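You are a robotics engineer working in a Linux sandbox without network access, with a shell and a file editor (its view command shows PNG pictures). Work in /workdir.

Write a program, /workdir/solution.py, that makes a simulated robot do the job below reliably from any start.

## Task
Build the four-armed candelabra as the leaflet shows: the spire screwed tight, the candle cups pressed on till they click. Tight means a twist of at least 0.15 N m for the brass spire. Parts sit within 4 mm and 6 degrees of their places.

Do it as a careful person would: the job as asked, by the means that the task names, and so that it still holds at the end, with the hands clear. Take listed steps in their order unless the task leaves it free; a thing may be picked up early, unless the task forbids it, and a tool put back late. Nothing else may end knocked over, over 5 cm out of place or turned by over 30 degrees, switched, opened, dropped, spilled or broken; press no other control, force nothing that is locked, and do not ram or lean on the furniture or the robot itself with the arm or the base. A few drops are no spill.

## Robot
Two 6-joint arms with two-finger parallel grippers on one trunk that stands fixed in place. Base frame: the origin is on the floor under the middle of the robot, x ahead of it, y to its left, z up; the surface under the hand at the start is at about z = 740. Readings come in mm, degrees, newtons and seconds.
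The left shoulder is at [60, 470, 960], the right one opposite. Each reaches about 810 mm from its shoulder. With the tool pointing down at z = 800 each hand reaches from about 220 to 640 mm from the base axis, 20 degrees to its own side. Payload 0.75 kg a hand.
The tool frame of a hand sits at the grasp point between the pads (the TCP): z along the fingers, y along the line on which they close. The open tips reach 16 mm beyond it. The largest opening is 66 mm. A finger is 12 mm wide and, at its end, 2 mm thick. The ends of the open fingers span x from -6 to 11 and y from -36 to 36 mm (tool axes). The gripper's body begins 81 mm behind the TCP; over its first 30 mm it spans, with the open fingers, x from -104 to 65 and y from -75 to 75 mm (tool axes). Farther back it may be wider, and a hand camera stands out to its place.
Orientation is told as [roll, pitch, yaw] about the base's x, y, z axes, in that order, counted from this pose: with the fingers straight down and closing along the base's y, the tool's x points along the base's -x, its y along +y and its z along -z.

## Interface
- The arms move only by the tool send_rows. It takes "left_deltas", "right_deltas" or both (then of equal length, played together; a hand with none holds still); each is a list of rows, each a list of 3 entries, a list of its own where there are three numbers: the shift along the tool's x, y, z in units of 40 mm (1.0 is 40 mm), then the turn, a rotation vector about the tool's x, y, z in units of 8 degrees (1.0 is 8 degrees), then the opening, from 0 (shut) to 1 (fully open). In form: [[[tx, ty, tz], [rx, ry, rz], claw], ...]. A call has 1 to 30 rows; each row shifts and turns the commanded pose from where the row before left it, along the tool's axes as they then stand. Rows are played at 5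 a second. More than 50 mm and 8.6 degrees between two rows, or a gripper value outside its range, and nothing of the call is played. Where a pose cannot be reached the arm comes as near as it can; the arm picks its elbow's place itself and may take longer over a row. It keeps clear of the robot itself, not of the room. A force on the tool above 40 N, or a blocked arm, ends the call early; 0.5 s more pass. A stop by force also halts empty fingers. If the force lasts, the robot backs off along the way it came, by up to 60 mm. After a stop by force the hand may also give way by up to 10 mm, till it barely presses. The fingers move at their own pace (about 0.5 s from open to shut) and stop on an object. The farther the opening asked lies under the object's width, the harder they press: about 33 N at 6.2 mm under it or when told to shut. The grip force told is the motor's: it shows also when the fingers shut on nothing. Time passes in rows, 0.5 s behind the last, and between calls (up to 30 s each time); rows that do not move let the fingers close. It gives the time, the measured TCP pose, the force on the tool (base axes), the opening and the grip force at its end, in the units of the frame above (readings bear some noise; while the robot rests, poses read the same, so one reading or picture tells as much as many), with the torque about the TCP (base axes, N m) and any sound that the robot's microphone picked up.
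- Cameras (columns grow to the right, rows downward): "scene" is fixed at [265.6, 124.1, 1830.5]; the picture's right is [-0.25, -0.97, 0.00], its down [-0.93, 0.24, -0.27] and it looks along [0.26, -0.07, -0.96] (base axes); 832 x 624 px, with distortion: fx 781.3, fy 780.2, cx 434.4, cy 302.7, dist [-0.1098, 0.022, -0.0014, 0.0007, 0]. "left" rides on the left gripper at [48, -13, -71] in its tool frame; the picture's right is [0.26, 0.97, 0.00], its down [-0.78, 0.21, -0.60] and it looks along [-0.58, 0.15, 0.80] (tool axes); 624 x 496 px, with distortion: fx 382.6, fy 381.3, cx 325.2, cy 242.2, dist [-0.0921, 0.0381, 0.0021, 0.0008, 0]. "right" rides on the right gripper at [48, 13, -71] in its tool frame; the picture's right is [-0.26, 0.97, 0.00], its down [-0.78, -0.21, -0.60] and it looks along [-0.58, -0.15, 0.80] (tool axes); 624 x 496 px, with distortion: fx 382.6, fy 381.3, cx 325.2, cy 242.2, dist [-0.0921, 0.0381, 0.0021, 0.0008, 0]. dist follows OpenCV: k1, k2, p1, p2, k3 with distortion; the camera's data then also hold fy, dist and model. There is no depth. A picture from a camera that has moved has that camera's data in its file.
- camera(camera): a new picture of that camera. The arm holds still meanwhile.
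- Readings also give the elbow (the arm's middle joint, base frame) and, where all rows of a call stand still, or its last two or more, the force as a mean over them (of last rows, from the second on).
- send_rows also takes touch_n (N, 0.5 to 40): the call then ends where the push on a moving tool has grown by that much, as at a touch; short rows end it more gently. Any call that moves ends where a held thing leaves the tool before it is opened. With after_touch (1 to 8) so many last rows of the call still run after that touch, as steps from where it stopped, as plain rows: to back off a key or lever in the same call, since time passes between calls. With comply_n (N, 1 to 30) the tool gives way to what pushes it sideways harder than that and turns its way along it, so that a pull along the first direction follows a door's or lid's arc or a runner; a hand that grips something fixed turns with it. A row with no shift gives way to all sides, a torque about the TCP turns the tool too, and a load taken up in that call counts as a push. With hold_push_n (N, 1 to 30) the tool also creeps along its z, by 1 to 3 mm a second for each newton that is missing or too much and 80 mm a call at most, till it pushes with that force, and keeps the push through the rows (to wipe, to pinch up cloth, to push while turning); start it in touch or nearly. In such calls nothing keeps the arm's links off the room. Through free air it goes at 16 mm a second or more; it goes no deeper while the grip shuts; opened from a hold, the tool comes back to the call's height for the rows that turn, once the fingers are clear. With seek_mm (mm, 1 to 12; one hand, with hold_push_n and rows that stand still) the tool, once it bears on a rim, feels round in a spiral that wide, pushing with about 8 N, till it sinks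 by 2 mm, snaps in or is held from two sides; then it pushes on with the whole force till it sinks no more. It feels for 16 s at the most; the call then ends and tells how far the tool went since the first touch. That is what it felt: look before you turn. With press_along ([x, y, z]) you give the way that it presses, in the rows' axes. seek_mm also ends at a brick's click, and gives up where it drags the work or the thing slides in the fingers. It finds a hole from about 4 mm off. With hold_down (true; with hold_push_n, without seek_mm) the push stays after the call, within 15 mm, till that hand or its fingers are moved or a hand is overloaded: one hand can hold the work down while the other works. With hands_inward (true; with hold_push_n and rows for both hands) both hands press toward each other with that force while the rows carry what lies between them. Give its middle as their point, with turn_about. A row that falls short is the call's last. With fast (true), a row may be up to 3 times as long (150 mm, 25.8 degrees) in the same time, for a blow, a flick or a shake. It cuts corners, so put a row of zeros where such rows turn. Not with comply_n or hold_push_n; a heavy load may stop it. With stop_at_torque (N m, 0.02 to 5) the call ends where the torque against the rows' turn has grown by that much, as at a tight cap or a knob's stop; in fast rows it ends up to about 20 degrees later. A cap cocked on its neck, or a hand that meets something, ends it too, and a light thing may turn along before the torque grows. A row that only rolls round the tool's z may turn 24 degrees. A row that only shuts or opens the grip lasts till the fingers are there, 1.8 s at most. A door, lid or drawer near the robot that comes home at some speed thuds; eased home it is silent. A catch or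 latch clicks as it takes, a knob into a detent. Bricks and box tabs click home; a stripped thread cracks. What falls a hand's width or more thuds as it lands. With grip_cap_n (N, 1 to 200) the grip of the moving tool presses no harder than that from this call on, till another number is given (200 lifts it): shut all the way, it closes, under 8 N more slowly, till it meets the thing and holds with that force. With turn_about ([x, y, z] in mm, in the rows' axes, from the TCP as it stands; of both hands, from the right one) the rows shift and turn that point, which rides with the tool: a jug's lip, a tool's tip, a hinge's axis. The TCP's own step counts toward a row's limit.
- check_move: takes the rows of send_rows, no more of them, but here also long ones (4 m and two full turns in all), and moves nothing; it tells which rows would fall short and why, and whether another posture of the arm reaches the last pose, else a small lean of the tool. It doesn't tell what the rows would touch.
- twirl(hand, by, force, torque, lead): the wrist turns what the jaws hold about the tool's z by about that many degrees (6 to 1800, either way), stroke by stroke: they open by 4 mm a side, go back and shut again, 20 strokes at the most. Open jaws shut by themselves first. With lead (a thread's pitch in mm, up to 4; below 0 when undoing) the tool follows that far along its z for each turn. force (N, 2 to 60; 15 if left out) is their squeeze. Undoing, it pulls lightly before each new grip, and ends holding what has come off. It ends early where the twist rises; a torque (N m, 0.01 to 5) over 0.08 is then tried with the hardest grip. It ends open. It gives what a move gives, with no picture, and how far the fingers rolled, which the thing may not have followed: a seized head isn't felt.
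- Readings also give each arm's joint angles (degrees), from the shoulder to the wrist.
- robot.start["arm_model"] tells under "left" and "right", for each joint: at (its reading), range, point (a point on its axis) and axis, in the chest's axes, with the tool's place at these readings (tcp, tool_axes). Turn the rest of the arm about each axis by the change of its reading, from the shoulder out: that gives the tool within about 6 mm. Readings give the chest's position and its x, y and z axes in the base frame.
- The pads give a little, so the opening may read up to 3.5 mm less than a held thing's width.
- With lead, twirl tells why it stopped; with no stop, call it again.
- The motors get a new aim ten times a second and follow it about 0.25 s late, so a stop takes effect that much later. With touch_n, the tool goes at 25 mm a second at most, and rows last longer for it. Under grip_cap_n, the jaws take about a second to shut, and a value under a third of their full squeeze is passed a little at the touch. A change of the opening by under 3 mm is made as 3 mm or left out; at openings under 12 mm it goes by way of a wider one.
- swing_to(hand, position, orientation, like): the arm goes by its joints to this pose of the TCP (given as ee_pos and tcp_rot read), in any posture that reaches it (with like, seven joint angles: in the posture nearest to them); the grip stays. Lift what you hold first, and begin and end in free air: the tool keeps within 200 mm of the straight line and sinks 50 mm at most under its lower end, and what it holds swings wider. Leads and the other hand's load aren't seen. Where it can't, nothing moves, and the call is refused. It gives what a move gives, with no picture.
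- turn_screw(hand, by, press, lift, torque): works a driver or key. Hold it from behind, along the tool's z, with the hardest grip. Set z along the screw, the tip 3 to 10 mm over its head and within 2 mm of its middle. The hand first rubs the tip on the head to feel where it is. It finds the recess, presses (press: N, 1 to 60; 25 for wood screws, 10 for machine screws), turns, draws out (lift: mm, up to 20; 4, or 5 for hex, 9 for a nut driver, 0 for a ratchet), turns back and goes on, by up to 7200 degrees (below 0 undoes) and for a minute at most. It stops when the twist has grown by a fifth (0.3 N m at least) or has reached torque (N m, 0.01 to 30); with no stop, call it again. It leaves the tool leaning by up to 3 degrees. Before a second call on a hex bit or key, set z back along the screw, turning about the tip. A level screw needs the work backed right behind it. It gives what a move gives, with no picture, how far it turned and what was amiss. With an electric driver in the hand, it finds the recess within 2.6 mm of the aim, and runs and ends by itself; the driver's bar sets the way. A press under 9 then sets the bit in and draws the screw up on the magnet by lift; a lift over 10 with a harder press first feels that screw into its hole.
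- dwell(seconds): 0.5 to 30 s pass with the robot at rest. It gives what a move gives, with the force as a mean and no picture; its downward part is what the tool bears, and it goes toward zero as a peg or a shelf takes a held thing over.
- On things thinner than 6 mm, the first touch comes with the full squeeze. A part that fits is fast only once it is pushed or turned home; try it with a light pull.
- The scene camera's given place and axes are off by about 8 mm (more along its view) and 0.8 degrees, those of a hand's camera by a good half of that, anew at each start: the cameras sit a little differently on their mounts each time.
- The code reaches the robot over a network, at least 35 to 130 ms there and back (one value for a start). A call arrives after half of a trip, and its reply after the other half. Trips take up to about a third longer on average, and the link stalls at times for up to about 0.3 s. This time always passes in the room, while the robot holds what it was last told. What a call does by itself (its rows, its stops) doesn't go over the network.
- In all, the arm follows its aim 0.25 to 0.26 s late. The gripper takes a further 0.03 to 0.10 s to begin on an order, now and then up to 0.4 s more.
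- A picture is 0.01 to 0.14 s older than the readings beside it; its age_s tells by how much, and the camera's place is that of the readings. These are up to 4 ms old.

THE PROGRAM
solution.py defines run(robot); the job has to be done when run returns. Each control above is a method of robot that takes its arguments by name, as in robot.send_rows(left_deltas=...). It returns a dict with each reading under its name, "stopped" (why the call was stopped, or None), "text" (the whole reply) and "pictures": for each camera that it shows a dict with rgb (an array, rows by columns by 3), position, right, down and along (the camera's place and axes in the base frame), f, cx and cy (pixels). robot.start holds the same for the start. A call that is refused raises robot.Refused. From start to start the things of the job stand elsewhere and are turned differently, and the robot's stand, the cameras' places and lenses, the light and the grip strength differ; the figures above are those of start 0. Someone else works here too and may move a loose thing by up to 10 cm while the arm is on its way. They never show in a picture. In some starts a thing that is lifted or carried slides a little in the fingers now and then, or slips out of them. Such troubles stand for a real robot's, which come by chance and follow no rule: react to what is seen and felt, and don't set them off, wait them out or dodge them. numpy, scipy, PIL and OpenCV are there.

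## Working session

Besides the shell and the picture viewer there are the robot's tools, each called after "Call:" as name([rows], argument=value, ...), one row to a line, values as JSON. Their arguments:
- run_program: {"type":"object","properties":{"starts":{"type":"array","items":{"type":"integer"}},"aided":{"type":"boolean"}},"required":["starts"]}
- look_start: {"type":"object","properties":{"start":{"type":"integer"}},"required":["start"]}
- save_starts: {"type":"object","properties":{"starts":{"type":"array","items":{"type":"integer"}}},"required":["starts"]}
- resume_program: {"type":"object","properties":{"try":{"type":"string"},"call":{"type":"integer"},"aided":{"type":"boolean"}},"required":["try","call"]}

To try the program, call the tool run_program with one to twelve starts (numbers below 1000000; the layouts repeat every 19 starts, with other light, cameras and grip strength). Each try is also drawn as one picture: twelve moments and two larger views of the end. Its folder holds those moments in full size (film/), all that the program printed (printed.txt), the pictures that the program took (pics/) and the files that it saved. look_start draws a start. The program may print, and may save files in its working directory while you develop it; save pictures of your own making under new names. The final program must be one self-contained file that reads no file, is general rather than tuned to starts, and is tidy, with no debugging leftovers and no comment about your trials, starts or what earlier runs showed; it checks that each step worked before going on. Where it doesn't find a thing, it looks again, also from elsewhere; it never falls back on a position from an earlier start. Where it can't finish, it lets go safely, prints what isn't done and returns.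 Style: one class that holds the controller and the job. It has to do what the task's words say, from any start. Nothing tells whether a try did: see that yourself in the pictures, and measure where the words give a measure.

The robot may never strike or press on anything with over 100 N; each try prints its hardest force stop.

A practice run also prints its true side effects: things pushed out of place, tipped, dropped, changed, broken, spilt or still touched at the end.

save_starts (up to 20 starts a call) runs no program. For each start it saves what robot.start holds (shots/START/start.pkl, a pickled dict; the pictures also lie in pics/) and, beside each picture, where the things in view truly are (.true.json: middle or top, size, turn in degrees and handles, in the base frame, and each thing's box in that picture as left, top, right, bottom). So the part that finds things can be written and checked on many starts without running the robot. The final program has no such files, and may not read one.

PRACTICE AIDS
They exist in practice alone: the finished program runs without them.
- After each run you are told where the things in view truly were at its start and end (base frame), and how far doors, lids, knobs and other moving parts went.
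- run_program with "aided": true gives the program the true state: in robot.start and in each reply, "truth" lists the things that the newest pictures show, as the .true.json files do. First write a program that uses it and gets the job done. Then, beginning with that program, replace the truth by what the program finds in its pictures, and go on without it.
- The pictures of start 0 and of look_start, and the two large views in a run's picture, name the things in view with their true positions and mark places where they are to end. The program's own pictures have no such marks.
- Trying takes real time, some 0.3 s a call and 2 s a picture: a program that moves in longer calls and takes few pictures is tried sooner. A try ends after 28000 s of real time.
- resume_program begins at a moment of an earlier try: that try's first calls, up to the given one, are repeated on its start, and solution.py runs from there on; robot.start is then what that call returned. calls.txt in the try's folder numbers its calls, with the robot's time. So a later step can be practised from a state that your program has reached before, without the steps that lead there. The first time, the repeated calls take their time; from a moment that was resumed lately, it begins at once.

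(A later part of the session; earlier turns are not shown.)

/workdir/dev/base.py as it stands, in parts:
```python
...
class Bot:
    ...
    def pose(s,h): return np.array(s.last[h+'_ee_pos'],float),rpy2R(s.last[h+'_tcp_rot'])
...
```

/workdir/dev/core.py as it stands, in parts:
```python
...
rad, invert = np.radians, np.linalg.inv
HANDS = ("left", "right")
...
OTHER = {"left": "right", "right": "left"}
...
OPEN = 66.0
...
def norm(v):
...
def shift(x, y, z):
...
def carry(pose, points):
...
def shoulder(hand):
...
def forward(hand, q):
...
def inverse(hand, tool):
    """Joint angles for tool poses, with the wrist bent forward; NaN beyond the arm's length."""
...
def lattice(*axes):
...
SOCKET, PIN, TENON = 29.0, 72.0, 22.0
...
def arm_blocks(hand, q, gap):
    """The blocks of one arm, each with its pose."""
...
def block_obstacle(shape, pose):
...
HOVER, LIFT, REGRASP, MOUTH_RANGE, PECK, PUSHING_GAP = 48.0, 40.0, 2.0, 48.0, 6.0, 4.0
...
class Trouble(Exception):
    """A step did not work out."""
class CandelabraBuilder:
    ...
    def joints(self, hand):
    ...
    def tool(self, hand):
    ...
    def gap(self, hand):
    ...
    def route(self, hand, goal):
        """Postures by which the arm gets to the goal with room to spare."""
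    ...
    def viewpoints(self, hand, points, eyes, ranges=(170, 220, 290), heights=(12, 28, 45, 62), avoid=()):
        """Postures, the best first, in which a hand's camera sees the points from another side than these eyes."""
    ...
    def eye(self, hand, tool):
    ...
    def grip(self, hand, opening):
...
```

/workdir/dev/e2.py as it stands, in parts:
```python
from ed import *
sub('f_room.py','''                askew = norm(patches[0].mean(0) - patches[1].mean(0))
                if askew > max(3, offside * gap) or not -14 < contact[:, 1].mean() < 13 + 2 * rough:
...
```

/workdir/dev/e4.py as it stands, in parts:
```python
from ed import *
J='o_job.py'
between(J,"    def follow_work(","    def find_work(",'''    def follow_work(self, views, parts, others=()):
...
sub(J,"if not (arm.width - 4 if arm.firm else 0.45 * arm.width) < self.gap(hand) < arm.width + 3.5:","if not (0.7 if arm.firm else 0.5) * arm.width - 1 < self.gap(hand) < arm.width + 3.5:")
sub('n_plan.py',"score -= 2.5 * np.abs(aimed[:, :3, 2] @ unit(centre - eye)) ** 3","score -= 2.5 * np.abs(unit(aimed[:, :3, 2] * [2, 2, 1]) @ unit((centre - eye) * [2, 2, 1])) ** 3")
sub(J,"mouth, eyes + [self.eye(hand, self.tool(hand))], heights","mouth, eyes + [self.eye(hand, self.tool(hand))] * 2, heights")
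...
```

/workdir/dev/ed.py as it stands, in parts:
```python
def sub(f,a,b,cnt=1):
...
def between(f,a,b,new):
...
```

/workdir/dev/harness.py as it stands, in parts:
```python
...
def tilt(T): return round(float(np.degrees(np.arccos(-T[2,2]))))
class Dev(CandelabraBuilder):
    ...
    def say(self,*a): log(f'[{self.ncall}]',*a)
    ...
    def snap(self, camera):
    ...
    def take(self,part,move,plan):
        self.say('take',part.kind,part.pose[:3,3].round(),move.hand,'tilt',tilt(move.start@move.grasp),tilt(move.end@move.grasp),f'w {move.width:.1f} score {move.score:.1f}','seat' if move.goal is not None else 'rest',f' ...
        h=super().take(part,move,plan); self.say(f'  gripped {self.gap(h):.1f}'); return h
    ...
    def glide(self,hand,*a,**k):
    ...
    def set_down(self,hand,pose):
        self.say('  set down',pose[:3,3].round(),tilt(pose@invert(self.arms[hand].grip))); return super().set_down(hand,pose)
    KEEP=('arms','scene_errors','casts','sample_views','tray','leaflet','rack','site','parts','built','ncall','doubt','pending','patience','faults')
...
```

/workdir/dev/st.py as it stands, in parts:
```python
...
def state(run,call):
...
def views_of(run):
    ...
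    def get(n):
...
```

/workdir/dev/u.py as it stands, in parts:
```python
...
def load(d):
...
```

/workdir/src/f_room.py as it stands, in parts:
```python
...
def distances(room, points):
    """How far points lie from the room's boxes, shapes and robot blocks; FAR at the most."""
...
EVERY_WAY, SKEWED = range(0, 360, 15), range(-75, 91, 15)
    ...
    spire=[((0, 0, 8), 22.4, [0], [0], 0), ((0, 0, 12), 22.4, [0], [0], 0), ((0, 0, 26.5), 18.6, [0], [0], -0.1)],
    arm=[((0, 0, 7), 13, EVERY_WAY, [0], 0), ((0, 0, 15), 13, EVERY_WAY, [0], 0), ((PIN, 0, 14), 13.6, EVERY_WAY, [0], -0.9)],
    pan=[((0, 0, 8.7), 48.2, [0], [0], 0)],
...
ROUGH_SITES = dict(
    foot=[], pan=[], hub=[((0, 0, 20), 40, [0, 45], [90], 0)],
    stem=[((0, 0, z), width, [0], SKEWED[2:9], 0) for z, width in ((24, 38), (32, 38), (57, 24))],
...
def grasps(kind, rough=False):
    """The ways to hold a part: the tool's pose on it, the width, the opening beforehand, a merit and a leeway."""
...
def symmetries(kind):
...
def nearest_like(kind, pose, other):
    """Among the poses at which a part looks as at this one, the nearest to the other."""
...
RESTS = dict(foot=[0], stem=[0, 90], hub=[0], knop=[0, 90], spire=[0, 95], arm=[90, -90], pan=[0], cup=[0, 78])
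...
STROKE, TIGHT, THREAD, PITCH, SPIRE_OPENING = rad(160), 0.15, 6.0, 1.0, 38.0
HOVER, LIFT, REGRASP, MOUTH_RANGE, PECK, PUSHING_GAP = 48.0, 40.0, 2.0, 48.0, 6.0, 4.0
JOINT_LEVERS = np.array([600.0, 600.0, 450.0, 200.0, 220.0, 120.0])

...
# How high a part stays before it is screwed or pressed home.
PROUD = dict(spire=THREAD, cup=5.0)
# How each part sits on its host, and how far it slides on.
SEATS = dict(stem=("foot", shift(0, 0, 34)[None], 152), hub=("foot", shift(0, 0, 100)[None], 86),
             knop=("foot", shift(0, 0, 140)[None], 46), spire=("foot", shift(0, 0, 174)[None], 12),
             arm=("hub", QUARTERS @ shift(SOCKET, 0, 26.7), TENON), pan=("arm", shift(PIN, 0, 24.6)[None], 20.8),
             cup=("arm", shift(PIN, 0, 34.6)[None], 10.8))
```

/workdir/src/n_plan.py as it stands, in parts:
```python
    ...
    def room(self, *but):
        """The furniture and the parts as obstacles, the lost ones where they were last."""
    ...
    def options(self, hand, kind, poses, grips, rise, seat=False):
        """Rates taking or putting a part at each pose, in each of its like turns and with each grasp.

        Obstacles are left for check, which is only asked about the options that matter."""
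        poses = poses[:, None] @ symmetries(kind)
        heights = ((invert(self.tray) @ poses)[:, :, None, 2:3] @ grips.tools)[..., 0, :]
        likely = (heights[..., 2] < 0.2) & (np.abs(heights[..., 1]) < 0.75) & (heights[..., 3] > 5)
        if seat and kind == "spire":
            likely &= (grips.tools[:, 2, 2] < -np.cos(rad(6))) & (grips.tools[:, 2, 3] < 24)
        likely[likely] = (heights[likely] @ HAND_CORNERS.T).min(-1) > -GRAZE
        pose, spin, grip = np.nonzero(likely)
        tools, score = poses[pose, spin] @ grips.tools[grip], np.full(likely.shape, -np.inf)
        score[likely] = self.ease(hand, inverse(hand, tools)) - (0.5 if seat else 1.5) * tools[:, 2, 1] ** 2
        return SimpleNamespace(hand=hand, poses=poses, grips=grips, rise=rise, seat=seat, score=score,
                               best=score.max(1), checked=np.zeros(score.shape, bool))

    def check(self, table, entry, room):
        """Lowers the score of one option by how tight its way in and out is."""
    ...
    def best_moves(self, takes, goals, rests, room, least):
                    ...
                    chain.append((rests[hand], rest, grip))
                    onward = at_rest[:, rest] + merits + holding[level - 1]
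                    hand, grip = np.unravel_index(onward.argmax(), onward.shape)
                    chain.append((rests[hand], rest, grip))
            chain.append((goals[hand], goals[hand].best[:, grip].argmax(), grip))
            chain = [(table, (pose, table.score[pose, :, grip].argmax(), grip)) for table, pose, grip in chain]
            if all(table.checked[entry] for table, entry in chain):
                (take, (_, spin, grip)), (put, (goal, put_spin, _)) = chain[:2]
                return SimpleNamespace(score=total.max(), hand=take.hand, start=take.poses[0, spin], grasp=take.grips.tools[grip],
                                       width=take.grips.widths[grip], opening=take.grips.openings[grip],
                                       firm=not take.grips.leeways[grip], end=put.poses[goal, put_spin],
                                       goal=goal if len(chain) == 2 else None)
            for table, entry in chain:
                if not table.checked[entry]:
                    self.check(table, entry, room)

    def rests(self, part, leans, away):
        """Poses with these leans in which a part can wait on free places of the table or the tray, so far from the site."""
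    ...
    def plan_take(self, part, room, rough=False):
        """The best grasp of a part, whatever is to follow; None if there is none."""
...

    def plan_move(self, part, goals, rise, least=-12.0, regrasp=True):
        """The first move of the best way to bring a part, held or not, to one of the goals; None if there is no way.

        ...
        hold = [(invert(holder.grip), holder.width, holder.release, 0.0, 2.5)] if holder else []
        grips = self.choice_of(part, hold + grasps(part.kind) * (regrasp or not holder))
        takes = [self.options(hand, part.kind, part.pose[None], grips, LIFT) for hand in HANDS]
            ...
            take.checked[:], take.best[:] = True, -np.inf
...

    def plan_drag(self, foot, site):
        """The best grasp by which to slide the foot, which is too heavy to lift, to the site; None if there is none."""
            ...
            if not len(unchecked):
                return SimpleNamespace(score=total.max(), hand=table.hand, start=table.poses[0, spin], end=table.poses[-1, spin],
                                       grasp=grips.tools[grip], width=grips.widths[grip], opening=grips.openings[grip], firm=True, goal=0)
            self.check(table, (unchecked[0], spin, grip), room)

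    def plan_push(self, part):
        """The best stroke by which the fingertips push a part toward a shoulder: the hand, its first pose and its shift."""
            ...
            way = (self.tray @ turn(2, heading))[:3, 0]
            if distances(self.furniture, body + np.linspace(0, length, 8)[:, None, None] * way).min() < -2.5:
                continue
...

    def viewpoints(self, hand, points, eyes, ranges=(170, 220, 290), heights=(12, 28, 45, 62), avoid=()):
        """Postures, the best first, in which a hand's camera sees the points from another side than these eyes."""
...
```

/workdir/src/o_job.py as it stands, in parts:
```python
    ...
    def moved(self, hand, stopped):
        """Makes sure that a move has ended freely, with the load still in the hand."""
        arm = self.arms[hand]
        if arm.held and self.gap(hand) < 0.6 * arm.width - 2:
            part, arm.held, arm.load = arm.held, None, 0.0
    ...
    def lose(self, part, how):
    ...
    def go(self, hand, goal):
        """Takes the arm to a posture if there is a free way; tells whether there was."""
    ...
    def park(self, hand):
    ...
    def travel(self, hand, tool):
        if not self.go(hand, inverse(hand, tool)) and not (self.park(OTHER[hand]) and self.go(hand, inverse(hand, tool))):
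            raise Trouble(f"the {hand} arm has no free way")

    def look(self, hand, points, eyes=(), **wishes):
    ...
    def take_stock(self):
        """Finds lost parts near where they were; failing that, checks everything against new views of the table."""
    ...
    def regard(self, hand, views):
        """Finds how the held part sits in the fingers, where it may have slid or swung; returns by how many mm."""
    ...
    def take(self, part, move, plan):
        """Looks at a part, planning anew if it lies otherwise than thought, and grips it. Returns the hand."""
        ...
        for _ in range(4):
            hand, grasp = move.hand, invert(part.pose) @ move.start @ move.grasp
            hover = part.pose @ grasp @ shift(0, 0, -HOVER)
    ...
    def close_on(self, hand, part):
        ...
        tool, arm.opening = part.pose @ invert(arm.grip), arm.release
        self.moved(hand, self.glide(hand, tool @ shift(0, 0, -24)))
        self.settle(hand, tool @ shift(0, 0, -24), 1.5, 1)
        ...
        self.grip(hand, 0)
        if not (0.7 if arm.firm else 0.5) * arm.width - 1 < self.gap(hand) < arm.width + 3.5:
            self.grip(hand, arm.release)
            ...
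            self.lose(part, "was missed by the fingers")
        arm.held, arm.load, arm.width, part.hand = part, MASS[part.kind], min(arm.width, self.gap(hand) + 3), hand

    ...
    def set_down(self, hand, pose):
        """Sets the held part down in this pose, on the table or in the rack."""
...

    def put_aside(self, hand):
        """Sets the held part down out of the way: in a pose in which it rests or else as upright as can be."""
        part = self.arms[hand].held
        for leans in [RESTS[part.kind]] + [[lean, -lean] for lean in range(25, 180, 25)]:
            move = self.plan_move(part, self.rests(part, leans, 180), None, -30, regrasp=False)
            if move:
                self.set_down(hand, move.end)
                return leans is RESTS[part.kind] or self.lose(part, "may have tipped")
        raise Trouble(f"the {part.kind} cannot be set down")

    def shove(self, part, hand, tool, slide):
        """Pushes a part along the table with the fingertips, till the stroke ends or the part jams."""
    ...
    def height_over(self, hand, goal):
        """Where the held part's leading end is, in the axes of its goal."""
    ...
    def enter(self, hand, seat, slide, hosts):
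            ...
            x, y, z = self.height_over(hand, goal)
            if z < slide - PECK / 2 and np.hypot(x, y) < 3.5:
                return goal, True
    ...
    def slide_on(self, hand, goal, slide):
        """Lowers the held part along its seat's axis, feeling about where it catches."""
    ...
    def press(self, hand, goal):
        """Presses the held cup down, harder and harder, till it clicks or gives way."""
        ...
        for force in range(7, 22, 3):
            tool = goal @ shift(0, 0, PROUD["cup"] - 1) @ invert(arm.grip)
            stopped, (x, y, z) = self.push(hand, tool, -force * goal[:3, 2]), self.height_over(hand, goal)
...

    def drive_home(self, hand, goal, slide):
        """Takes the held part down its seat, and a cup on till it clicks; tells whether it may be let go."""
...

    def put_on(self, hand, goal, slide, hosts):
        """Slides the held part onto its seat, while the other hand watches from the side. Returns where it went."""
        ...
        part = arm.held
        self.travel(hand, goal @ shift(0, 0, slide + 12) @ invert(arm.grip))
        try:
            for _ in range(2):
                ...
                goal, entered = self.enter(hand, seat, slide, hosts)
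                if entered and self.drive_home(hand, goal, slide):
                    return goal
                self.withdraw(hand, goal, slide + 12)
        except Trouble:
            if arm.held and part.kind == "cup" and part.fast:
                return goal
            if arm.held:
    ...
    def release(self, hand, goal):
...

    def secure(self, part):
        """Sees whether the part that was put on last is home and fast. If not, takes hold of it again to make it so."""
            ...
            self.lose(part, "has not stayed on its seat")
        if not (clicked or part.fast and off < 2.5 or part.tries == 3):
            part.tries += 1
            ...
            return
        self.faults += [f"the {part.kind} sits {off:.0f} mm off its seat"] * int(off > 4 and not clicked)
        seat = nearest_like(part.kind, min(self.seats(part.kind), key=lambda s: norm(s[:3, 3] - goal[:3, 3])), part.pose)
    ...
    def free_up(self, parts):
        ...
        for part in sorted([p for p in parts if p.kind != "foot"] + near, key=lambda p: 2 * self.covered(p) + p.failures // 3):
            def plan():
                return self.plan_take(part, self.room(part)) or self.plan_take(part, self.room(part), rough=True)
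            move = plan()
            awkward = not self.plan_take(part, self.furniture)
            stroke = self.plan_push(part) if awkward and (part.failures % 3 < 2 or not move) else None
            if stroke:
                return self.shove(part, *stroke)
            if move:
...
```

View /workdir/view/f.png

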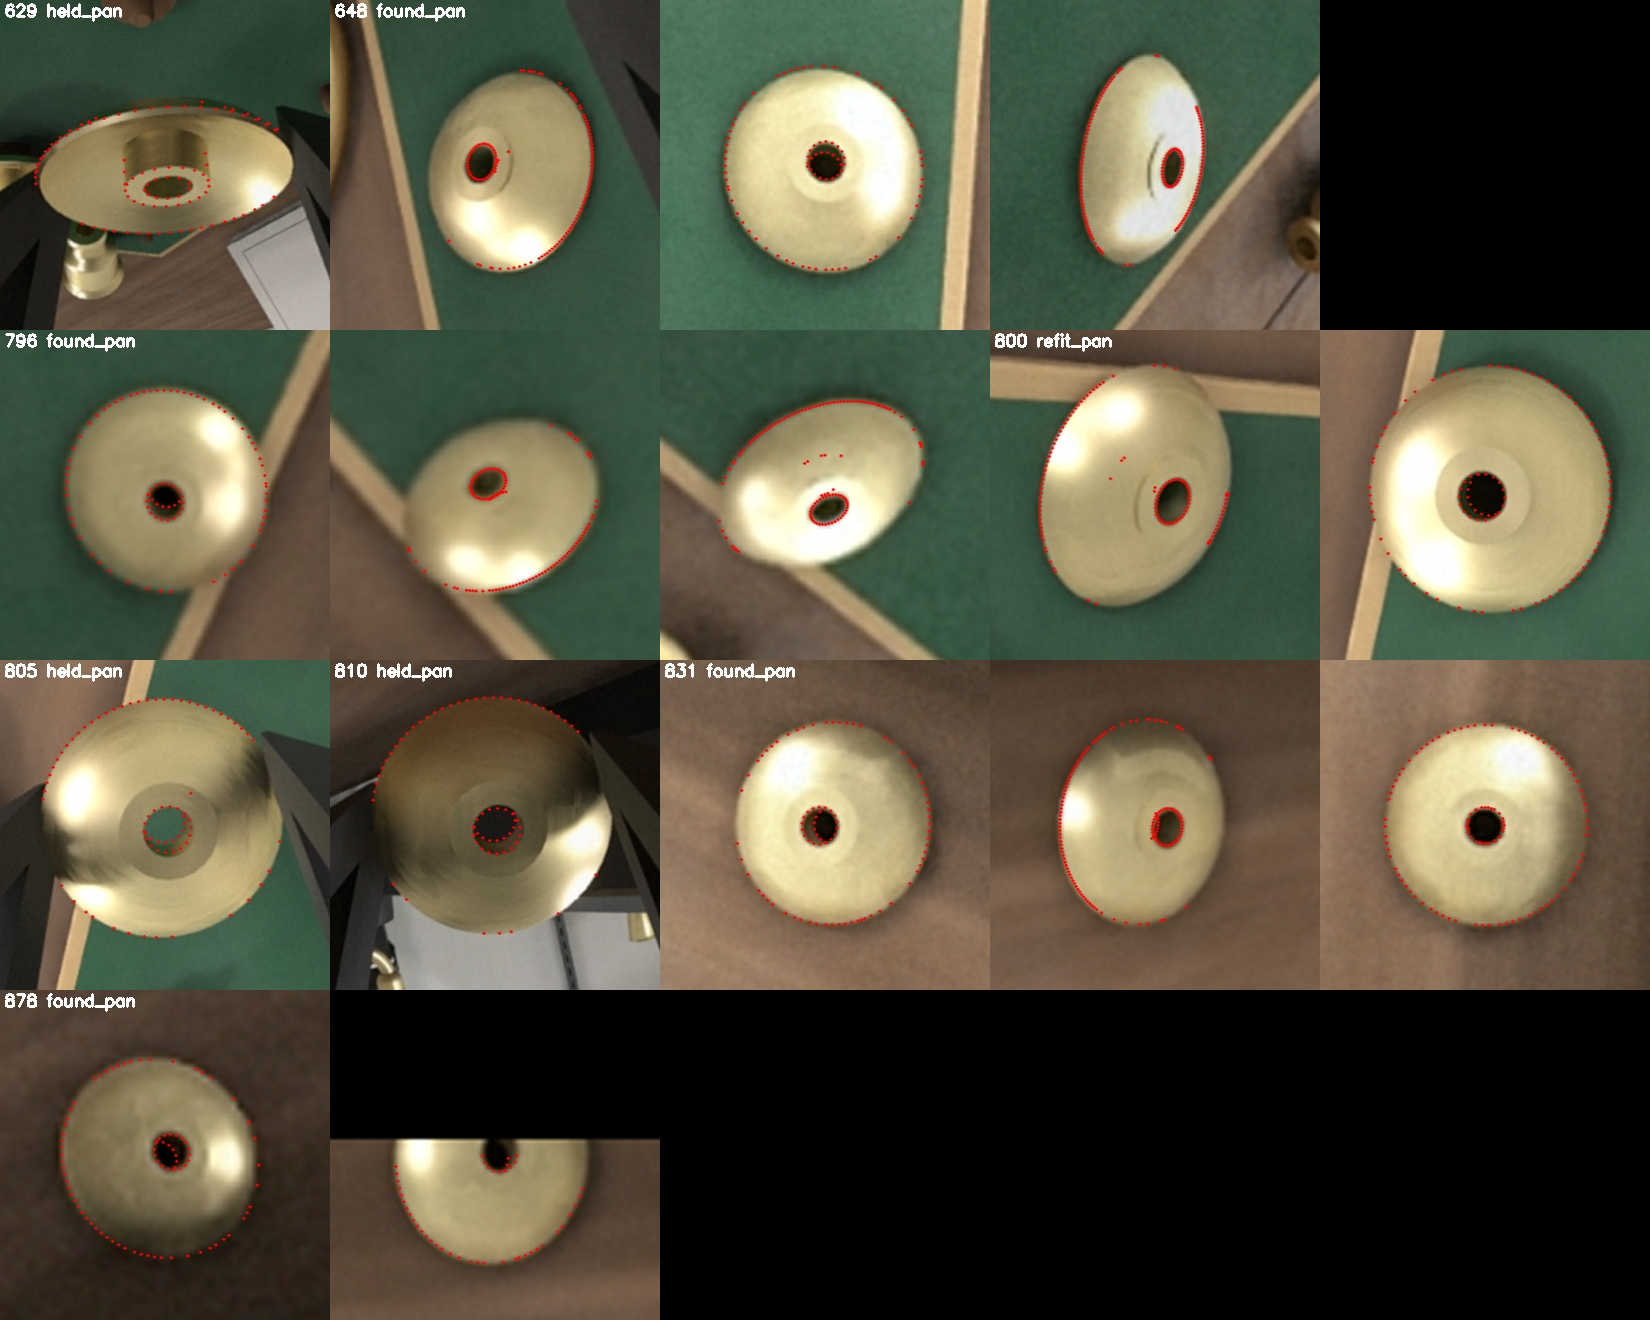

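```bash
cd /workdir/dev && ls ../runs/033_start25/*.pkl | xargs -n1 basename | tr '\n' ' '; cat > t33.py <<'E'
from st import *
for run,call,n in (('033_start25',496,499),('033_start25',555,559),('033_start22',574,577)):
    b=state(run,call); L=load(run); get,ns=views_of(run); v=get(n)
    print(run,[ (c[0],c[1]) for c in L['calls'] if call<c[0]<n+2],{h:np.degrees(v.joints[h]) for h in HANDS})
    hand='left'; part=b.arms[hand].held
    b.arms[hand].q=v.motors[hand]
    mouth=v.tools[hand]@b.arms[hand].grip@shift(0,0,-34)
    print(mouth[:3,3])
    goal=mouth; slide=22; arm=b.arms[hand]
    way = goal @ shift(0, 0, np.linspace(0, slide, 4)) @ invert(arm.grip)
    blocks = [x for tool in [*way, way[0] @ shift(0, 0, -HOVER)] for x in arm_blocks(hand, inverse(hand, tool), OPEN)[:7]]
    pts = carry(goal, lattice([-5, 5], [-5, 5], np.array([-3, 4, 11])))
    for v_ in b.sample_views.values(): pass
    for ranges in ((170,220,290),(170,220,290,380)):
        t=time.time(); places=b.viewpoints('right',pts,[b.eye(hand,b.tool(hand))]*2,ranges=ranges,heights=(8,20,35),avoid=[block_obstacle(*x) for x in blocks if np.isfinite(x[1]).all()])
        print(ranges,len(places),time.time()-t,[(b.eye('right',forward('right',q)).round().tolist(),b.route('right',q) is not None) for q in places])
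E
python3 t33.py
```

```text
log.pkl state_101.pkl state_103.pkl state_114.pkl state_132.pkl state_134.pkl state_145.pkl state_166.pkl state_168.pkl state_179.pkl state_213.pkl state_224.pkl state_231.pkl state_244.pkl state_376.pkl state_381.pkl state_393.pkl state_414.pkl state_416.pkl state_429.pkl state_45.pkl state_450.pkl state_452.pkl state_466.pkl state_483.pkl state_485.pkl state_496.pkl state_507.pkl state_540.pkl state_555.pkl state_569.pkl state_575.pkl state_598.pkl state_600.pkl state_611.pkl state_63.pkl state_632.pkl state_634.pkl state_646.pkl state_664.pkl state_673.pkl state_76.pkl 033_start25 [(497, 'send_rows'), (500, 'send_rows')] {'left': array([ 40.8,  41.3,  77.7, -29.8,  87.5, 138.1]), 'right': array([ -0.3, -20.3,  99.6,   0. ,  80. ,  -0.1])}
[521.4 269.7 784.6]
(170, 220, 290) 0 0.3964090347290039 []
(170, 220, 290, 380) 5 0.03743696212768555 [([602.0, -31.0, 1007.0], True), ([602.0, -31.0, 1007.0], True), ([602.0, -31.0, 1007.0], True), ([614.0, -75.0, 919.0], True), ([619.0, -94.0, 841.0], True)]
033_start25 [(556, 'send_rows'), (557, 'send_rows'), (560, 'send_rows')] {'left': array([  43.9,   17.6,  116.8,   98.8,   38.4, -126.4]), 'right': array([ 52.8,  68.4,  22.7,  25.1,  43.5, -48.3])}
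[325.7  40.8 866.4]
(170, 220, 290) 3 0.05730295181274414 [([482.0, -49.0, 997.0], False), ([482.0, -49.0, 997.0], False), ([213.0, -72.0, 929.0], False)]
(170, 220, 290, 380) 3 0.05538749694824219 [([482.0, -49.0, 997.0], False), ([482.0, -49.0, 997.0], False), ([213.0, -72.0, 929.0], False)]
033_start22 [(575, 'send_rows'), (578, 'send_rows')] {'left': array([ 42.7,  42.8,  75.4, -27.7,  91.4, 140.6]), 'right': array([ -0.2, -20. ,  99.5,  -0.2,  79.8,  -0.2])}
[506.5 257.5 785. ]
(170, 220, 290) 0 0.04293370246887207 []
(170, 220, 290, 380) 5 0.01719379425048828 [([587.0, -43.0, 1007.0], True), ([587.0, -43.0, 1007.0], True), ([587.0, -43.0, 1007.0], True), ([599.0, -87.0, 919.0], True), ([599.0, -87.0, 919.0], True)]
```

```bash
cd /workdir && cat src/e_find.py | sed -n 95,227p
```

```text
    offsets = (probes @ field.strides).T.astype(np.int32)
    cells = 2 * np.argwhere(ndimage.uniform_filter(volume, 3)[::2, ::2, ::2] > 0.4)
    seeds, field = ((cells + border) @ field.strides).astype(np.int32), field.ravel()
    if not len(seeds):
        return []
    first = sum(field[seeds[:, None] + offsets[k]] for k in range(5))
    tally = np.cumsum(np.bincount(first.ravel(), minlength=256)[::-1])[::-1]
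    seed, way = np.nonzero(first >= max(50, np.argmax(tally < 500000) - 1))
    score = sum(field[seeds[seed] + offset[way]] * weight[way] for offset, weight in zip(offsets, weights)) / 50
    order, poses = np.argsort(-score)[:40000], []
    found, score = shift(*(low + cells[seed[order]] * CELL).T) @ turns[way[order]], score[order]
    marks = [[0, 0, -22], [0, 0, 28], [PIN, 0, 45]] if kind == "arm" else [[0, 0, 0], [0, 0, 40]]
    places, middles = carry(found, np.array(marks)), carry(found, shape.middle[None])[:, 0]
    while len(poses) < count and len(score) and score.max() > 0.08:
        best = score.argmax()
        poses.append(found[best])
        score[norm(places - places[best]).max(1) < 12] = 0
        score[norm(middles - middles[best]) < 20] *= 0.85
    return poses


def carve(volume, low, shape, pose, margin):
    """Empties the cells in and near a shape."""
    points, cells = carry(pose, shape.cloud[:, :3]), np.argwhere(volume)
    cells = cells[norm(low + cells * CELL - points.mean(0)) < 2 * shape.reach]
    distance, nearest = cKDTree(points).query(low + cells * CELL)
    inside = np.sum((low + cells * CELL - points[nearest]) * (shape.cloud[nearest, 3:] @ pose[:3, :3].T), 1) < 0
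    volume[tuple(cells[(distance < margin) | (inside & (distance < 20))].T)] = 0


def overlap(a, b):
    """The share of the smaller part that runs through the other."""
    a, b = sorted((a, b), key=lambda part: len(SHAPES[part.kind].cloud))
    points, cloud = carry(invert(b.pose) @ a.pose, SHAPES[a.kind].inner), SHAPES[b.kind].cloud
    distance, nearest = cKDTree(cloud[:, :3]).query(points)
    return np.mean((np.sum((points - cloud[nearest, :3]) * cloud[nearest, 3:], 1) < 0) & (distance < 15) | (distance < 2))


def cover_of(parts):
    return np.vstack([np.zeros((0, 3))] + [carry(p.pose, SHAPES[p.kind].screen) for p in parts]).astype(np.float32)


def joint_shape(parts):
    """Several parts as one shape, in the frame of the first."""
    return solid([moved(SHAPES[p.kind], invert(parts[0].pose) @ p.pose) for p in parts], rod=parts[0].kind == "foot")


def move_together(parts, pose):
    """Moves the first part to this pose and the others with it."""
    change = pose @ invert(parts[0].pose)
    for part in parts:
        part.pose = change @ part.pose


def over_floor(tray, points):
    """How high points lie over the table or the tray."""
    local = carry(invert(tray), points)
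    return local[..., 2] - FELT * np.all(np.abs(local[..., :2]) < TRAY_HALF, -1)


def judge(kind, pose, views, cover, tray, spans=(3, 2), budget=110):
    """A part fitted from this guess, with a merit that tells how well it explains the pictures."""
    shape = SHAPES[kind]
    views = best_views(views, shape, pose, 6)
    cover = cover[norm(cover[:, :2] - pose[:2, 3]) < 200]
    part = fit([belief(shape, pose, (6.0, 0.25))], views, spans, cover, budget=budget)
    lowest = np.percentile(over_floor(tray, carry(part.pose, shape.cloud[:, :3])), 0.5)
    resting = np.interp(lowest, [-9, -3, 10, 14], [0.5, 1, 1, 0.85]) * (1 + 0.03 * part.pose[2, 2])
    coloured = min(1, filled(shape, part.pose, views, cover, PAINT[kind]) / 0.75)
    merit = part.support / USUAL_SUPPORT[kind] * min(1, part.count / 150) * coloured * resting
    return SimpleNamespace(kind=kind, pose=part.pose, merit=merit)


def rested(kind, pose, tray):
    """The pose moved up or down onto the floor."""
    return shift(0, 0, -np.percentile(over_floor(tray, carry(pose, SHAPES[kind].cloud[:, :3])), 0.3)) @ pose


def look_alikes(part):
    """Poses at which a part looks much the same as at its own."""
    if part.kind == "foot":
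        return part.pose @ turn(2, rad([0, 22.5, 45, 67.5]))
    waist = shift(0, 0, dict(hub=13.4, pan=9, knop=17, stem=30, cup=25).get(part.kind, 0))
    return [part.pose] + [part.pose @ waist @ turn(0, np.pi) @ invert(waist)] * bool(waist[2, 3])


def find_parts(views, wanted, volume, low, known, tray, least_merit):
    """Looks for so many parts of each kind in the volume, apart from the known ones."""
    found = []
    for part in known:
        carve(volume, low, SHAPES[part.kind], part.pose, 9 if part.kind == "foot" else 4)
    for kinds, effort, least in [(("foot", "knop"), 5, 0.7), (wanted, 4, 0.75), (wanted, 16, 0.7), (wanted, 40, 0)]:
        missing = {kind: wanted.get(kind, 0) - sum(p.kind == kind for p in found) for kind in kinds}
        cover, pool = cover_of(known + found), []
        for kind in (kind for kind in kinds if missing[kind]):
            guesses = propose(kind, PAINT[kind] * volume, low, effort + 3 * missing[kind])
            spans = (12, 8, 5, 3) if kind == "foot" else (5, 3)
            rough = sorted((judge(kind, pose, views, cover, tray, spans, 70) for pose in guesses), key=lambda p: -p.merit)
            fine = [judge(kind, pose, views, cover, tray) for p in rough[:effort // 4 + 2 * missing[kind]] for pose in look_alikes(p)]
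            fine = sorted(fine, key=lambda p: -p.merit)
            pool += fine + [judge(kind, rested(kind, p.pose, tray), views, cover, tray, (3, 3, 2)) for p in fine[:2 * missing[kind]]]
        for part in sorted(pool, key=lambda p: -p.merit):
            if missing[part.kind] and part.merit > max(least, least_merit) and all(overlap(part, p) < 0.12 for p in known + found):
                found.append(part)
                missing[part.kind] -= 1
                carve(volume, low, SHAPES[part.kind], part.pose, 9 if part.kind == "foot" else 4)
    return found


def filled(shape, pose, views, cover, paint):
    """The share of the shape's visible picture that has its colour."""
    points, found = carry(pose, shape.inner), [np.zeros(1)]
    for view in views:
        around = project(view, points[in_sight(view, points, cover)])[0][:, None] + [[-1.5, 0], [1.5, 0], [0, 1.5], [0, -1.5]]
        found += [(paint * sample(colour_maps(view), around)[..., 3]).max(1)] if len(around) else []
    return np.mean(np.clip(np.concatenate(found), 0, 1))


def best_views(views, shape, pose, count):
    """The views that show most of the shape, and largest."""
    points = carry(pose, shape.inner)
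    worth = np.array([in_sight(v, points).mean() ** 2 * v.lens[0, 0] / norm(v.pose[:3, 3] - points[0]) for v in views])
    return [views[i] for i in np.argsort(-worth)[:count] if worth[i] > 0.1]


SHAPES = make_shapes()
# For each kind: a point deep inside it, and the largest tilt at which it is looked for.
SEARCH = dict(foot=((0, 0, 16), 16), knop=((0, 0, 17), 180), hub=((0, 0, 25), 180), stem=((0, 0, 26), 180), pan=((0, 0, 5), 180),
              cup=((0, 0, 22), 180), spire=((0, 0, 9), 180), arm=((0, 0, 12), 180))
PAINT = dict.fromkeys(SEARCH, 1) | {"knop": -1}
COUNT = dict(foot=1, stem=1, hub=1, knop=1, spire=1, arm=4, pan=4, cup=4)
USUAL_SUPPORT = dict(foot=0.35, stem=0.46, hub=0.42, knop=0.44, spire=0.5, arm=0.46, pan=0.55, cup=0.35)
LEAST_MERIT, LEAST_SUPPORT = 0.55, 0.1
```

```bash
cd /workdir && cat dev/ed.py dev/full.py dev/mk.sh; cat dev/sim.py | head -60
```

```text
def sub(f,a,b,cnt=1):
    f='/workdir/'+(f if '/' in f else 'src/'+f); s=open(f).read(); assert a in s,(f,a); open(f,'w').write(s.replace(a,b,cnt))
def between(f,a,b,new):
    f='/workdir/'+(f if '/' in f else 'src/'+f); s=open(f).read(); i=s.index(a); j=s.index(b,i+1) if b else len(s); open(f,'w').write(s[:i]+new+s[j:])
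def run(robot): drive(robot,stop=lambda b:b.troubles>=6 or b.reply['time_s']>2300)
#!/bin/bash
cd /workdir; cat src/[a-y]_*.py > dev/core.py
if [ -n "$1" ]; then (echo 'import os; os.environ["OPENBLAS_NUM_THREADS"]="1"'; cat dev/core.py dev/harness.py "$@") > solution.py; else cat dev/core.py src/z_run.py > solution.py; fi
python3 -m py_compile solution.py
from ps import *
import sys
class Sim(CandelabraBuilder):
    def say(self,*a): self.log.append(' '.join(str(x) for x in a))
    def take(self,part,move,plan):
        a=self.arms[move.hand]; a.grip=invert(move.start@move.grasp)@part.pose; a.width,a.release,a.firm,a.held=move.width,move.opening,move.firm,part; part.hand=move.hand
        pin=part.kind=='arm' and norm(invert(a.grip)[:2,3])>40
        self.say(f'{part.kind}:{move.hand[0]}{move.score:.1f}'+('' if move.firm else '(rough)')+'P'*int(pin)); return move.hand
    def lift(self,h): self.arms[h].held.pose=shift(0,0,LIFT)@self.arms[h].held.pose
    def set_down(self,h,pose):
        p=self.arms[h].held; p.pose=pose; self.arms[h].held=None; self.say(f'>({pose[0,3]:.0f},{pose[1,3]:.0f}{"U" if p.kind=="arm" and pose[2,2]>.99 else ""})')
    def install(self,h,goal,slide):
        p=self.arms[h].held; p.pose=goal; p.fast=True; self.arms[h].held=None; self.built.append(p); self.say('|')
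    def shove(self,part,h,tool,slide):
        self.say('SHOVE',part.kind,h[0],slide.round(),tilt(tool)); part.pose=rested(part.kind,shift(*slide*(1-15/norm(slide)))@part.pose,self.tray); part.failures+=1
    def take_stock(self):
        self.say('STOCK'); self.doubt=0
        for p in self.parts: p.sure=True
    def park(self,h): return True
    def attempt(self,step,*a):
        try: step(*a)
        except Trouble as t: self.say('TROUBLE',t)
    def stand_foot(self):
        foot=self.loose('foot')[0]; r=self.rng; foot.pose=shift(*r.uniform(-8,8,2),0)@self.site@turn(2,rad(r.uniform(-8,8))); self.built.append(foot)
        for p in self.loose():
            if norm(carry(p.pose,SHAPES[p.kind].cloud[:,:3])[:,:2]-self.site[:2,3]).min()<105: self.say('clear',p.kind); p.pose=self.rests(p,RESTS[p.kind],180)[0]
def make(n):
    b=fresh(n,Sim); b.log=[]; b.pending=None; b.patience=PATIENCE; b.rng=np.random.default_rng(n)
    for p in b.parts[1:]: p.fast=p.kind not in PROUD; p.hand=None
    return b
if __name__=='__main__':
  for n in map(int,sys.argv[1:]):
    t=time.time(); b=make(n+19); b.build(); print(n,f'{time.time()-t:.0f}s',' '.join(b.log),flush=True)
```

```bash
cd /workdir/dev && cat > e5.py <<'E'
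from ed import *
sub('n_plan.py','ranges=(170, 220, 290)','ranges=(170, 220, 290, 380)')
sub('f_room.py','PROUD = dict(spire=THREAD, cup=5.0)','PROUD = dict(spire=THREAD, cup=7.0)')
sub('f_room.py','((PIN, 0, 14), 13.6, EVERY_WAY, [0], -0.9)','((PIN, 0, 14), 13.6, EVERY_WAY, [0], -1.3)')
sub('f_room.py','foot=[], pan=[], hub=','foot=[], pan=[((x, 0, 8.7), 48, [0], [0], 0) for x in (-3.5, 3.5)], hub=')
sub('o_job.py','PROUD["cup"] - 1','PROUD["cup"] - 3')
sub('o_job.py','if z < slide - PECK / 2 and','if z < slide - min(PECK, slide - PROUD.get(arm.held.kind, 0)) / 2 and')
# moves carry their grasp in the part's own frame
sub('n_plan.py','''start=take.poses[0, spin], grasp=take.grips.tools[grip],
''','''grasp=take.spins[spin] @ take.grips.tools[grip],
''')
sub('n_plan.py','''        poses = poses[:, None] @ symmetries(kind)
''','''        spins = symmetries(kind)
        poses = poses[:, None] @ spins
''')
sub('n_plan.py','poses=poses, grips=grips, rise','poses=poses, spins=spins, grips=grips, rise')
between('n_plan.py','                return SimpleNamespace(score=total.max(), hand=table.hand','            self.check(table, (unchecked','''                return SimpleNamespace(score=total.max(), hand=table.hand, grasp=table.spins[spin] @ grips.tools[grip],
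                                       width=grips.widths[grip], opening=grips.openings[grip], firm=True)
''')
sub('n_plan.py','''least=-12.0, regrasp=True):''','''least=-12.0, regrasp=True, rough=False):''')
sub('n_plan.py','hold + grasps(part.kind) * (regrasp','hold + grasps(part.kind, rough) * (regrasp')
sub('n_plan.py','''    def plan_drag(self''','''    def plan_aside(self, part, rough=False):
        """The move that takes a part out of the way: to a pose in which it rests, or else as upright as can be."""
        for leans in [RESTS[part.kind]] + [[lean, -lean] for lean in range(25, 180, 25)]:
            move = self.plan_move(part, self.rests(part, leans, 180), None, -30, False, rough)
            if move:
                move.steady = leans is RESTS[part.kind]
                return move
        return None

    def plan_drag(self''')
sub('n_plan.py','''            if distances(self.furniture, body +''','''            if middle[0] + length * way[0] < 300 or distances(self.furniture, body +''')
between('o_job.py','''            hand, grasp = move.hand, invert(part.pose)''','''            self.park(OTHER[hand])''','''            hand, hover = move.hand, part.pose @ move.grasp @ shift(0, 0, -HOVER)
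''')
between('o_job.py','''        arm = self.arms[hand]
        arm.grip, arm.width, arm.release, arm.firm''','''        self.moved(hand, self.glide(hand, tool @ shift(0, 0, -24)))''','''        self.close_on(part, move)
        return hand

    def close_on(self, part, move):
        """Moves in on a part from just before it, and grips it as planned."""
        hand, arm, tool = move.hand, self.arms[move.hand], part.pose @ move.grasp
        arm.grip, arm.firm, arm.opening, arm.release = invert(move.grasp), move.firm, move.opening, move.opening
''')
sub('o_job.py','* arm.width - 1 < self.gap(hand) < arm.width + 3.5','* move.width - 1 < self.gap(hand) < move.width + 3.5')
sub('o_job.py','min(arm.width, self.gap(hand) + 3)','min(move.width, self.gap(hand) + 3)')
between('o_job.py','    def put_aside(','    def shove(','''    def put_aside(self, hand):
        part = self.arms[hand].held
        move = self.plan_aside(part)
        if not move:
            raise Trouble(f"the {part.kind} cannot be set down")
        self.set_down(hand, move.end)
        if not move.steady:
            self.lose(part, "may have tipped")

''')
between('o_job.py','    def drive_home(','    def put_on(','''    def is_on(self, hand, goal, slide):
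        """Whether the held part is so far down its seat that it stays there when it is let go."""
        part = self.arms[hand].held
        if part.kind == "cup" and part.fast:
            return True
        self.regard(hand, [self.snap(hand), self.snap(OTHER[hand])])
        x, y, z = self.height_over(hand, goal)
        return np.hypot(x, y) < 8 and z < max(0.4 * slide, min(slide - 1, 15))

    def drive_home(self, hand, goal, slide):
        """Takes the held part down its seat, and a cup on till it clicks."""
        self.slide_on(hand, goal, slide)
        if not self.arms[hand].held.fast and self.arms[hand].held.kind == "cup":
            self.press(hand, goal)

''')
sub('o_job.py','''        self.travel(hand, goal @ shift(0, 0, slide + 12) @ invert(arm.grip))
''','''        self.park(OTHER[hand])
        self.travel(hand, goal @ shift(0, 0, slide + 12) @ invert(arm.grip))
''')
sub('o_job.py','''                if entered and self.drive_home(hand, goal, slide):
                    return goal
''','''                if entered:
                    self.drive_home(hand, goal, slide)
                    if self.is_on(hand, goal, slide):
                        return goal
''')
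sub('o_job.py','''            if arm.held and part.kind == "cup" and part.fast:
                return goal''','''            if arm.held and self.is_on(hand, goal, slide):
                return goal''')
between('o_job.py','''        if not (clicked or part.fast and off < 2.5''','''        self.faults += [f"the {part.kind} sits''','''        part.fast |= part.kind == "cup" and part.tries > 0 and off < 2.5
        if not (clicked or part.fast and off < 2.5 or part.tries == 3):
            part.tries += 1
            return self.rework(part, goal)
''')
sub('o_job.py','''    def secure(self, part):''','''    def rework(self, part, goal):
        """Takes hold of a part on its seat again, by the grasp that is best there, and drives it home."""
        move = self.plan_move(part, goal[None], 10, -30, regrasp=False)
        if move:
            self.park(OTHER[move.hand])
            self.travel(move.hand, part.pose @ move.grasp @ shift(0, 0, -HOVER))
            self.close_on(part, move)
            try:
                self.drive_home(move.hand, nearest_like(part.kind, goal, part.pose), SEATS[part.kind][2])
            finally:
                if self.arms[move.hand].held:
                    self.release(move.hand, goal)

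    def secure(self, part):''')
between('o_job.py','''            def plan():
                return self.plan_take(part, self.room(part)) or''','''            if stroke:''','''            def plan():
                ways = [rough for rough in (False, True) if self.plan_take(part, self.room(part), rough)]
                return next(filter(None, (self.plan_aside(part, rough) for rough in ways)), None)
            move, far = plan(), min(norm(part.pose[:3, 3] - shoulder(hand)) for hand in HANDS) > EASY_REACH
            awkward = not self.plan_take(part, self.furniture)
            stroke = self.plan_push(part) if awkward and (not move or far and part.failures % 3 < 2) else None
''')
sub('f_room.py','JOINT_LEVERS =','EASY_REACH = 640.0\nJOINT_LEVERS =')
# harness
sub('dev/harness.py',"""'tilt',tilt(move.start@move.grasp),tilt(move.end@move.grasp),f'w {move.width:.1f} score {move.score:.1f}','seat' if move.goal is not None else 'rest',""","""'tilt',tilt(part.pose@move.grasp),'at',move.grasp[:3,3].round(),f'w {move.width:.1f} score {move.score:.1f}','seat' if getattr(move,'goal',0) is not None else 'rest',""")
between('dev/harness.py','    def drive_home(','    def take_stock(','''    def is_on(self,h,goal,slide):
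        r=super().is_on(h,goal,slide); self.say('  HOME' if r else '  NOT HOME',self.height_over(h,goal)); return r
    def close_on(self,part,move):
        if part is self.pending: self.say('RETAKE',part.kind,move.hand,tilt(part.pose@move.grasp),move.grasp[:3,3].round())
        return super().close_on(part,move)
''')
sub('dev/harness.py',"pose[:3,3].round(),tilt(pose@invert(self.arms[hand].grip)))","pose[:3,3].round(),'tool',tilt(pose@invert(self.arms[hand].grip)),'lean',180-tilt(pose))")
sub('dev/sim.py','invert(move.start@move.grasp)@part.pose','invert(move.grasp)')
E
python3 e5.py && bash mk.sh && sed -n '/def take(/,/def lift/p;/def secure/,/the steps/p' ../src/o_job.py
```

```text
    def take(self, part, move, plan):
        """Looks at a part, planning anew if it lies otherwise than thought, and grips it. Returns the hand."""
        views, shape = [], SHAPES[part.kind]
        for _ in range(4):
            hand, hover = move.hand, part.pose @ move.grasp @ shift(0, 0, -HOVER)
            self.park(OTHER[hand])
            views = views or self.look(hand, carry(part.pose, shape.inner), [self.eye(hand, hover)])
            self.travel(hand, hover)
            views.append(self.snap(hand))
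            if self.refit(part, views) < 2.5:
                break
            move = plan()
            if not move:
                raise Trouble(f"the {part.kind} cannot be taken as it lies")
        else:
            self.lose(part, "does not lie still")
        self.close_on(part, move)
        return hand

    def close_on(self, part, move):
        """Moves in on a part from just before it, and grips it as planned."""
        hand, arm, tool = move.hand, self.arms[move.hand], part.pose @ move.grasp
        arm.grip, arm.firm, arm.opening, arm.release = invert(move.grasp), move.firm, move.opening, move.opening
        self.moved(hand, self.glide(hand, tool @ shift(0, 0, -24)))
        self.settle(hand, tool @ shift(0, 0, -24), 1.5, 1)
        self.moved(hand, self.glide(hand, tool, 6, free=False))
        self.grip(hand, 0)
        if not (0.7 if arm.firm else 0.5) * move.width - 1 < self.gap(hand) < move.width + 3.5:
            self.grip(hand, arm.release)
            self.glide(hand, tool @ shift(0, 0, -HOVER))
            self.lose(part, "was missed by the fingers")
        arm.held, arm.load, arm.width, part.hand = part, MASS[part.kind], min(move.width, self.gap(hand) + 3), hand

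    def lift(self, hand):
    def secure(self, part):
        """Sees whether the part that was put on last is home and fast. If not, takes hold of it again to make it so."""
        hand, arm = part.hand, self.arms[part.hand]
        hover = part.pose @ invert(arm.grip) @ shift(0, 0, -HOVER)
        if norm(self.tool(hand)[:3, 3] - hover[:3, 3]) > 30:
            self.travel(hand, hover)
        views = [self.snap(hand), self.snap(OTHER[hand])]
        off = self.measure_seat(part, views)
        if off > 2.5:
            points = carry(part.pose, SHAPES[part.kind].inner)
            views += self.look(OTHER[hand], points, [v.pose[:3, 3] for v in views], heights=(8, 20, 35))
            off = self.measure_seat(part, views)
        clicked, goal = part.kind == "cup" and part.fast, self.built[0].pose @ part.seat
        if off == np.inf and not clicked:
            self.lose(part, "has not stayed on its seat")
        part.fast |= part.kind == "cup" and part.tries > 0 and off < 2.5
        if not (clicked or part.fast and off < 2.5 or part.tries == 3):
            part.tries += 1
            return self.rework(part, goal)
        self.faults += [f"the {part.kind} sits {off:.0f} mm off its seat"] * int(off > 4 and not clicked)
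        seat = nearest_like(part.kind, min(self.seats(part.kind), key=lambda s: norm(s[:3, 3] - goal[:3, 3])), part.pose)
        spin = step_between(seat, part.pose)[3:] * dict(arm=[1, 1, 1], hub=[0, 0, 1]).get(part.kind, 0)
        part.pose, self.pending = nudged(seat, np.r_[0, 0, 0, spin]), None

    # ------------------------------------------------------------ the steps
```

```bash
cd /workdir/dev && ls ../runs/032_start24/*.pkl ../runs/032_start30/*.pkl | xargs -n1 basename | tr '\n' ' '; for r in 24 30; do echo == $r; grep -E "take|SHOVE|TROUBLE|search|set down|refit spire" ../runs/032_start$r/log.txt | cut -c1-200; done; cat t32.py | head -40
```

```text
log.pkl state_101.pkl state_123.pkl state_144.pkl state_157.pkl state_161.pkl state_175.pkl state_206.pkl state_224.pkl state_226.pkl state_238.pkl state_256.pkl state_258.pkl state_272.pkl state_322.pkl state_356.pkl state_389.pkl state_423.pkl state_45.pkl state_67.pkl state_78.pkl log.pkl state_106.pkl state_119.pkl state_145.pkl state_147.pkl state_159.pkl state_224.pkl state_226.pkl state_238.pkl state_261.pkl state_263.pkl state_275.pkl state_283.pkl state_294.pkl state_301.pkl state_336.pkl state_370.pkl state_45.pkl state_57.pkl state_64.pkl state_87.pkl state_99.pkl == 24
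[45] search 19 (0.7,) 22s knop[559 114 753] foot[419 -19 752] cup[ 683 -185  749] cup[ 648 -318  762] pan[ 540 -204  760] pan[ 453 -292  760] pan[ 538 -294  760] arm[538 346 760] arm[406 162 754] cup[
[45] take foot [419. -19. 752.] left tilt 50 50 w 6.8 score 0.6 seat t=213
[67] take stem [588. 343. 751.] left tilt 60 60 w 35.4 score 0.8 seat t=311
[161] take hub [618. 220. 750.] left tilt 50 50 w 24.2 score 0.5 seat t=500
[226] take knop [559. 114. 753.] left tilt 21 20 w 27.0 score 0.6 seat t=637
[258] take spire [696.  93. 752.] left tilt 49 49 w 58.2 score -3.2 seat t=711
[265]   refit spire [0.59, 0.6, 0.93] [-1.6 -1.7 -0.6][-0.2  0.2  0.2] low 0.8
[267]   refit spire [0.59, 0.59, 0.9] [ 0.2  0.2 -0.6][ 0.4 -0.4  0.6] low 0.5
[272] TROUBLE the spire was missed by the fingers | advance fetch free_up take take close_on close_on lose
[288] search 7 (0.75,) 4s missing {'spire': 1}
[322] search 15 (0.7,) 8s spire[674  87 753] missing {}
[322] TROUBLE no spire can be taken | advance fetch free_up
[356] search 15 (0.7,) 6s missing {}
[356] TROUBLE no spire can be taken | advance fetch free_up
[389] search 15 (0.7,) 6s missing {}
[389] TROUBLE no spire can be taken | advance fetch free_up
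[423] search 15 (0.7,) 6s missing {}
[423] TROUBLE no spire can be taken | advance fetch free_up
== 30
[45] search 19 (0.7,) 35s knop[ 567 -106  755] foot[ 454 -168  754] arm[563 -79 763] arm[463 113 763] cup[ 617 -362  755] arm[490  65 764] pan[ 452 -293  761] hub[607 131 756] stem[718 333 768] pan[ 5
[45] take arm [490.  65. 764.] left tilt 12 12 w 15.0 score -0.5 seat t=253
[57]   set down [302. 301. 750.] 24
[64] take foot [ 454. -168.  754.] right tilt 58 60 w 6.1 score 0.9 seat t=340
[87] take stem [718. 333. 768.] left tilt 42 50 w 36.0 score -1.1 rest t=424
[99]   set down [344. 392. 761.] 50
[106] take stem [343. 391. 761.] left tilt 29 60 w 35.9 score 0.7 seat t=483
[147] take hub [607. 131. 756.] left tilt 50 50 w 24.2 score 0.4 seat t=555
[226] take knop [ 567. -106.  755.] right tilt 50 50 w 27.1 score 0.4 seat t=711
[263] take cup [656. -57. 764.] right tilt 40 40 w 29.4 score 0.1 seat t=791
[275]   set down [ 340. -318.  748.] 38
[283] take cup [673. -96. 752.] right tilt 43 43 w 17.0 score -3.4 seat t=839
[294]   set down [ 505. -118.  761.] 43
[301] TROUBLE no spire can be taken | advance fetch free_up
[336] search 15 (0.7,) 7s cup[ 508 -117  763] missing {}
[336] TROUBLE no spire can be taken | advance fetch free_up
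[370] search 15 (0.7,) 6s missing {}
[370] TROUBLE no spire can be taken | advance fetch free_up
from sim import *
G=[g for g in grasps('spire',True) if g[1]>50]; print(len(G),len(grasps('spire',True)))
for g in G[::12]: print(g[0][:3,3],g[0][:3,2].round(2)*10,g[0][:3,1]*10,np.round(g[1:],1))
for n,kind in ((5,'spire'),(11,'spire')):
    self=b=make(n+19); part=b.loose(kind)[0]
    b.stand_foot(); b.parts=[p for p in b.parts if p.kind not in('knop','stem','hub','cup')]
    P=part.pose; hand='left' if n==5 else 'right'; u=unit((P[:3,3]-shoulder(hand))*[1,1,0])
    for d in (-14,-8,-4,0,4):
        part.pose=shift(*u*d)@P; m=b.plan_take(part,b.room(part),True)
        print(n,d,m and (m.hand,round(m.score,1),round(m.width),tilt(m.start@m.grasp),np.degrees(inverse(m.hand,m.start@m.grasp)),(invert(m.grasp)@shift(0,0,58))[:3,3]),b.plan_push(part) is not None)
```

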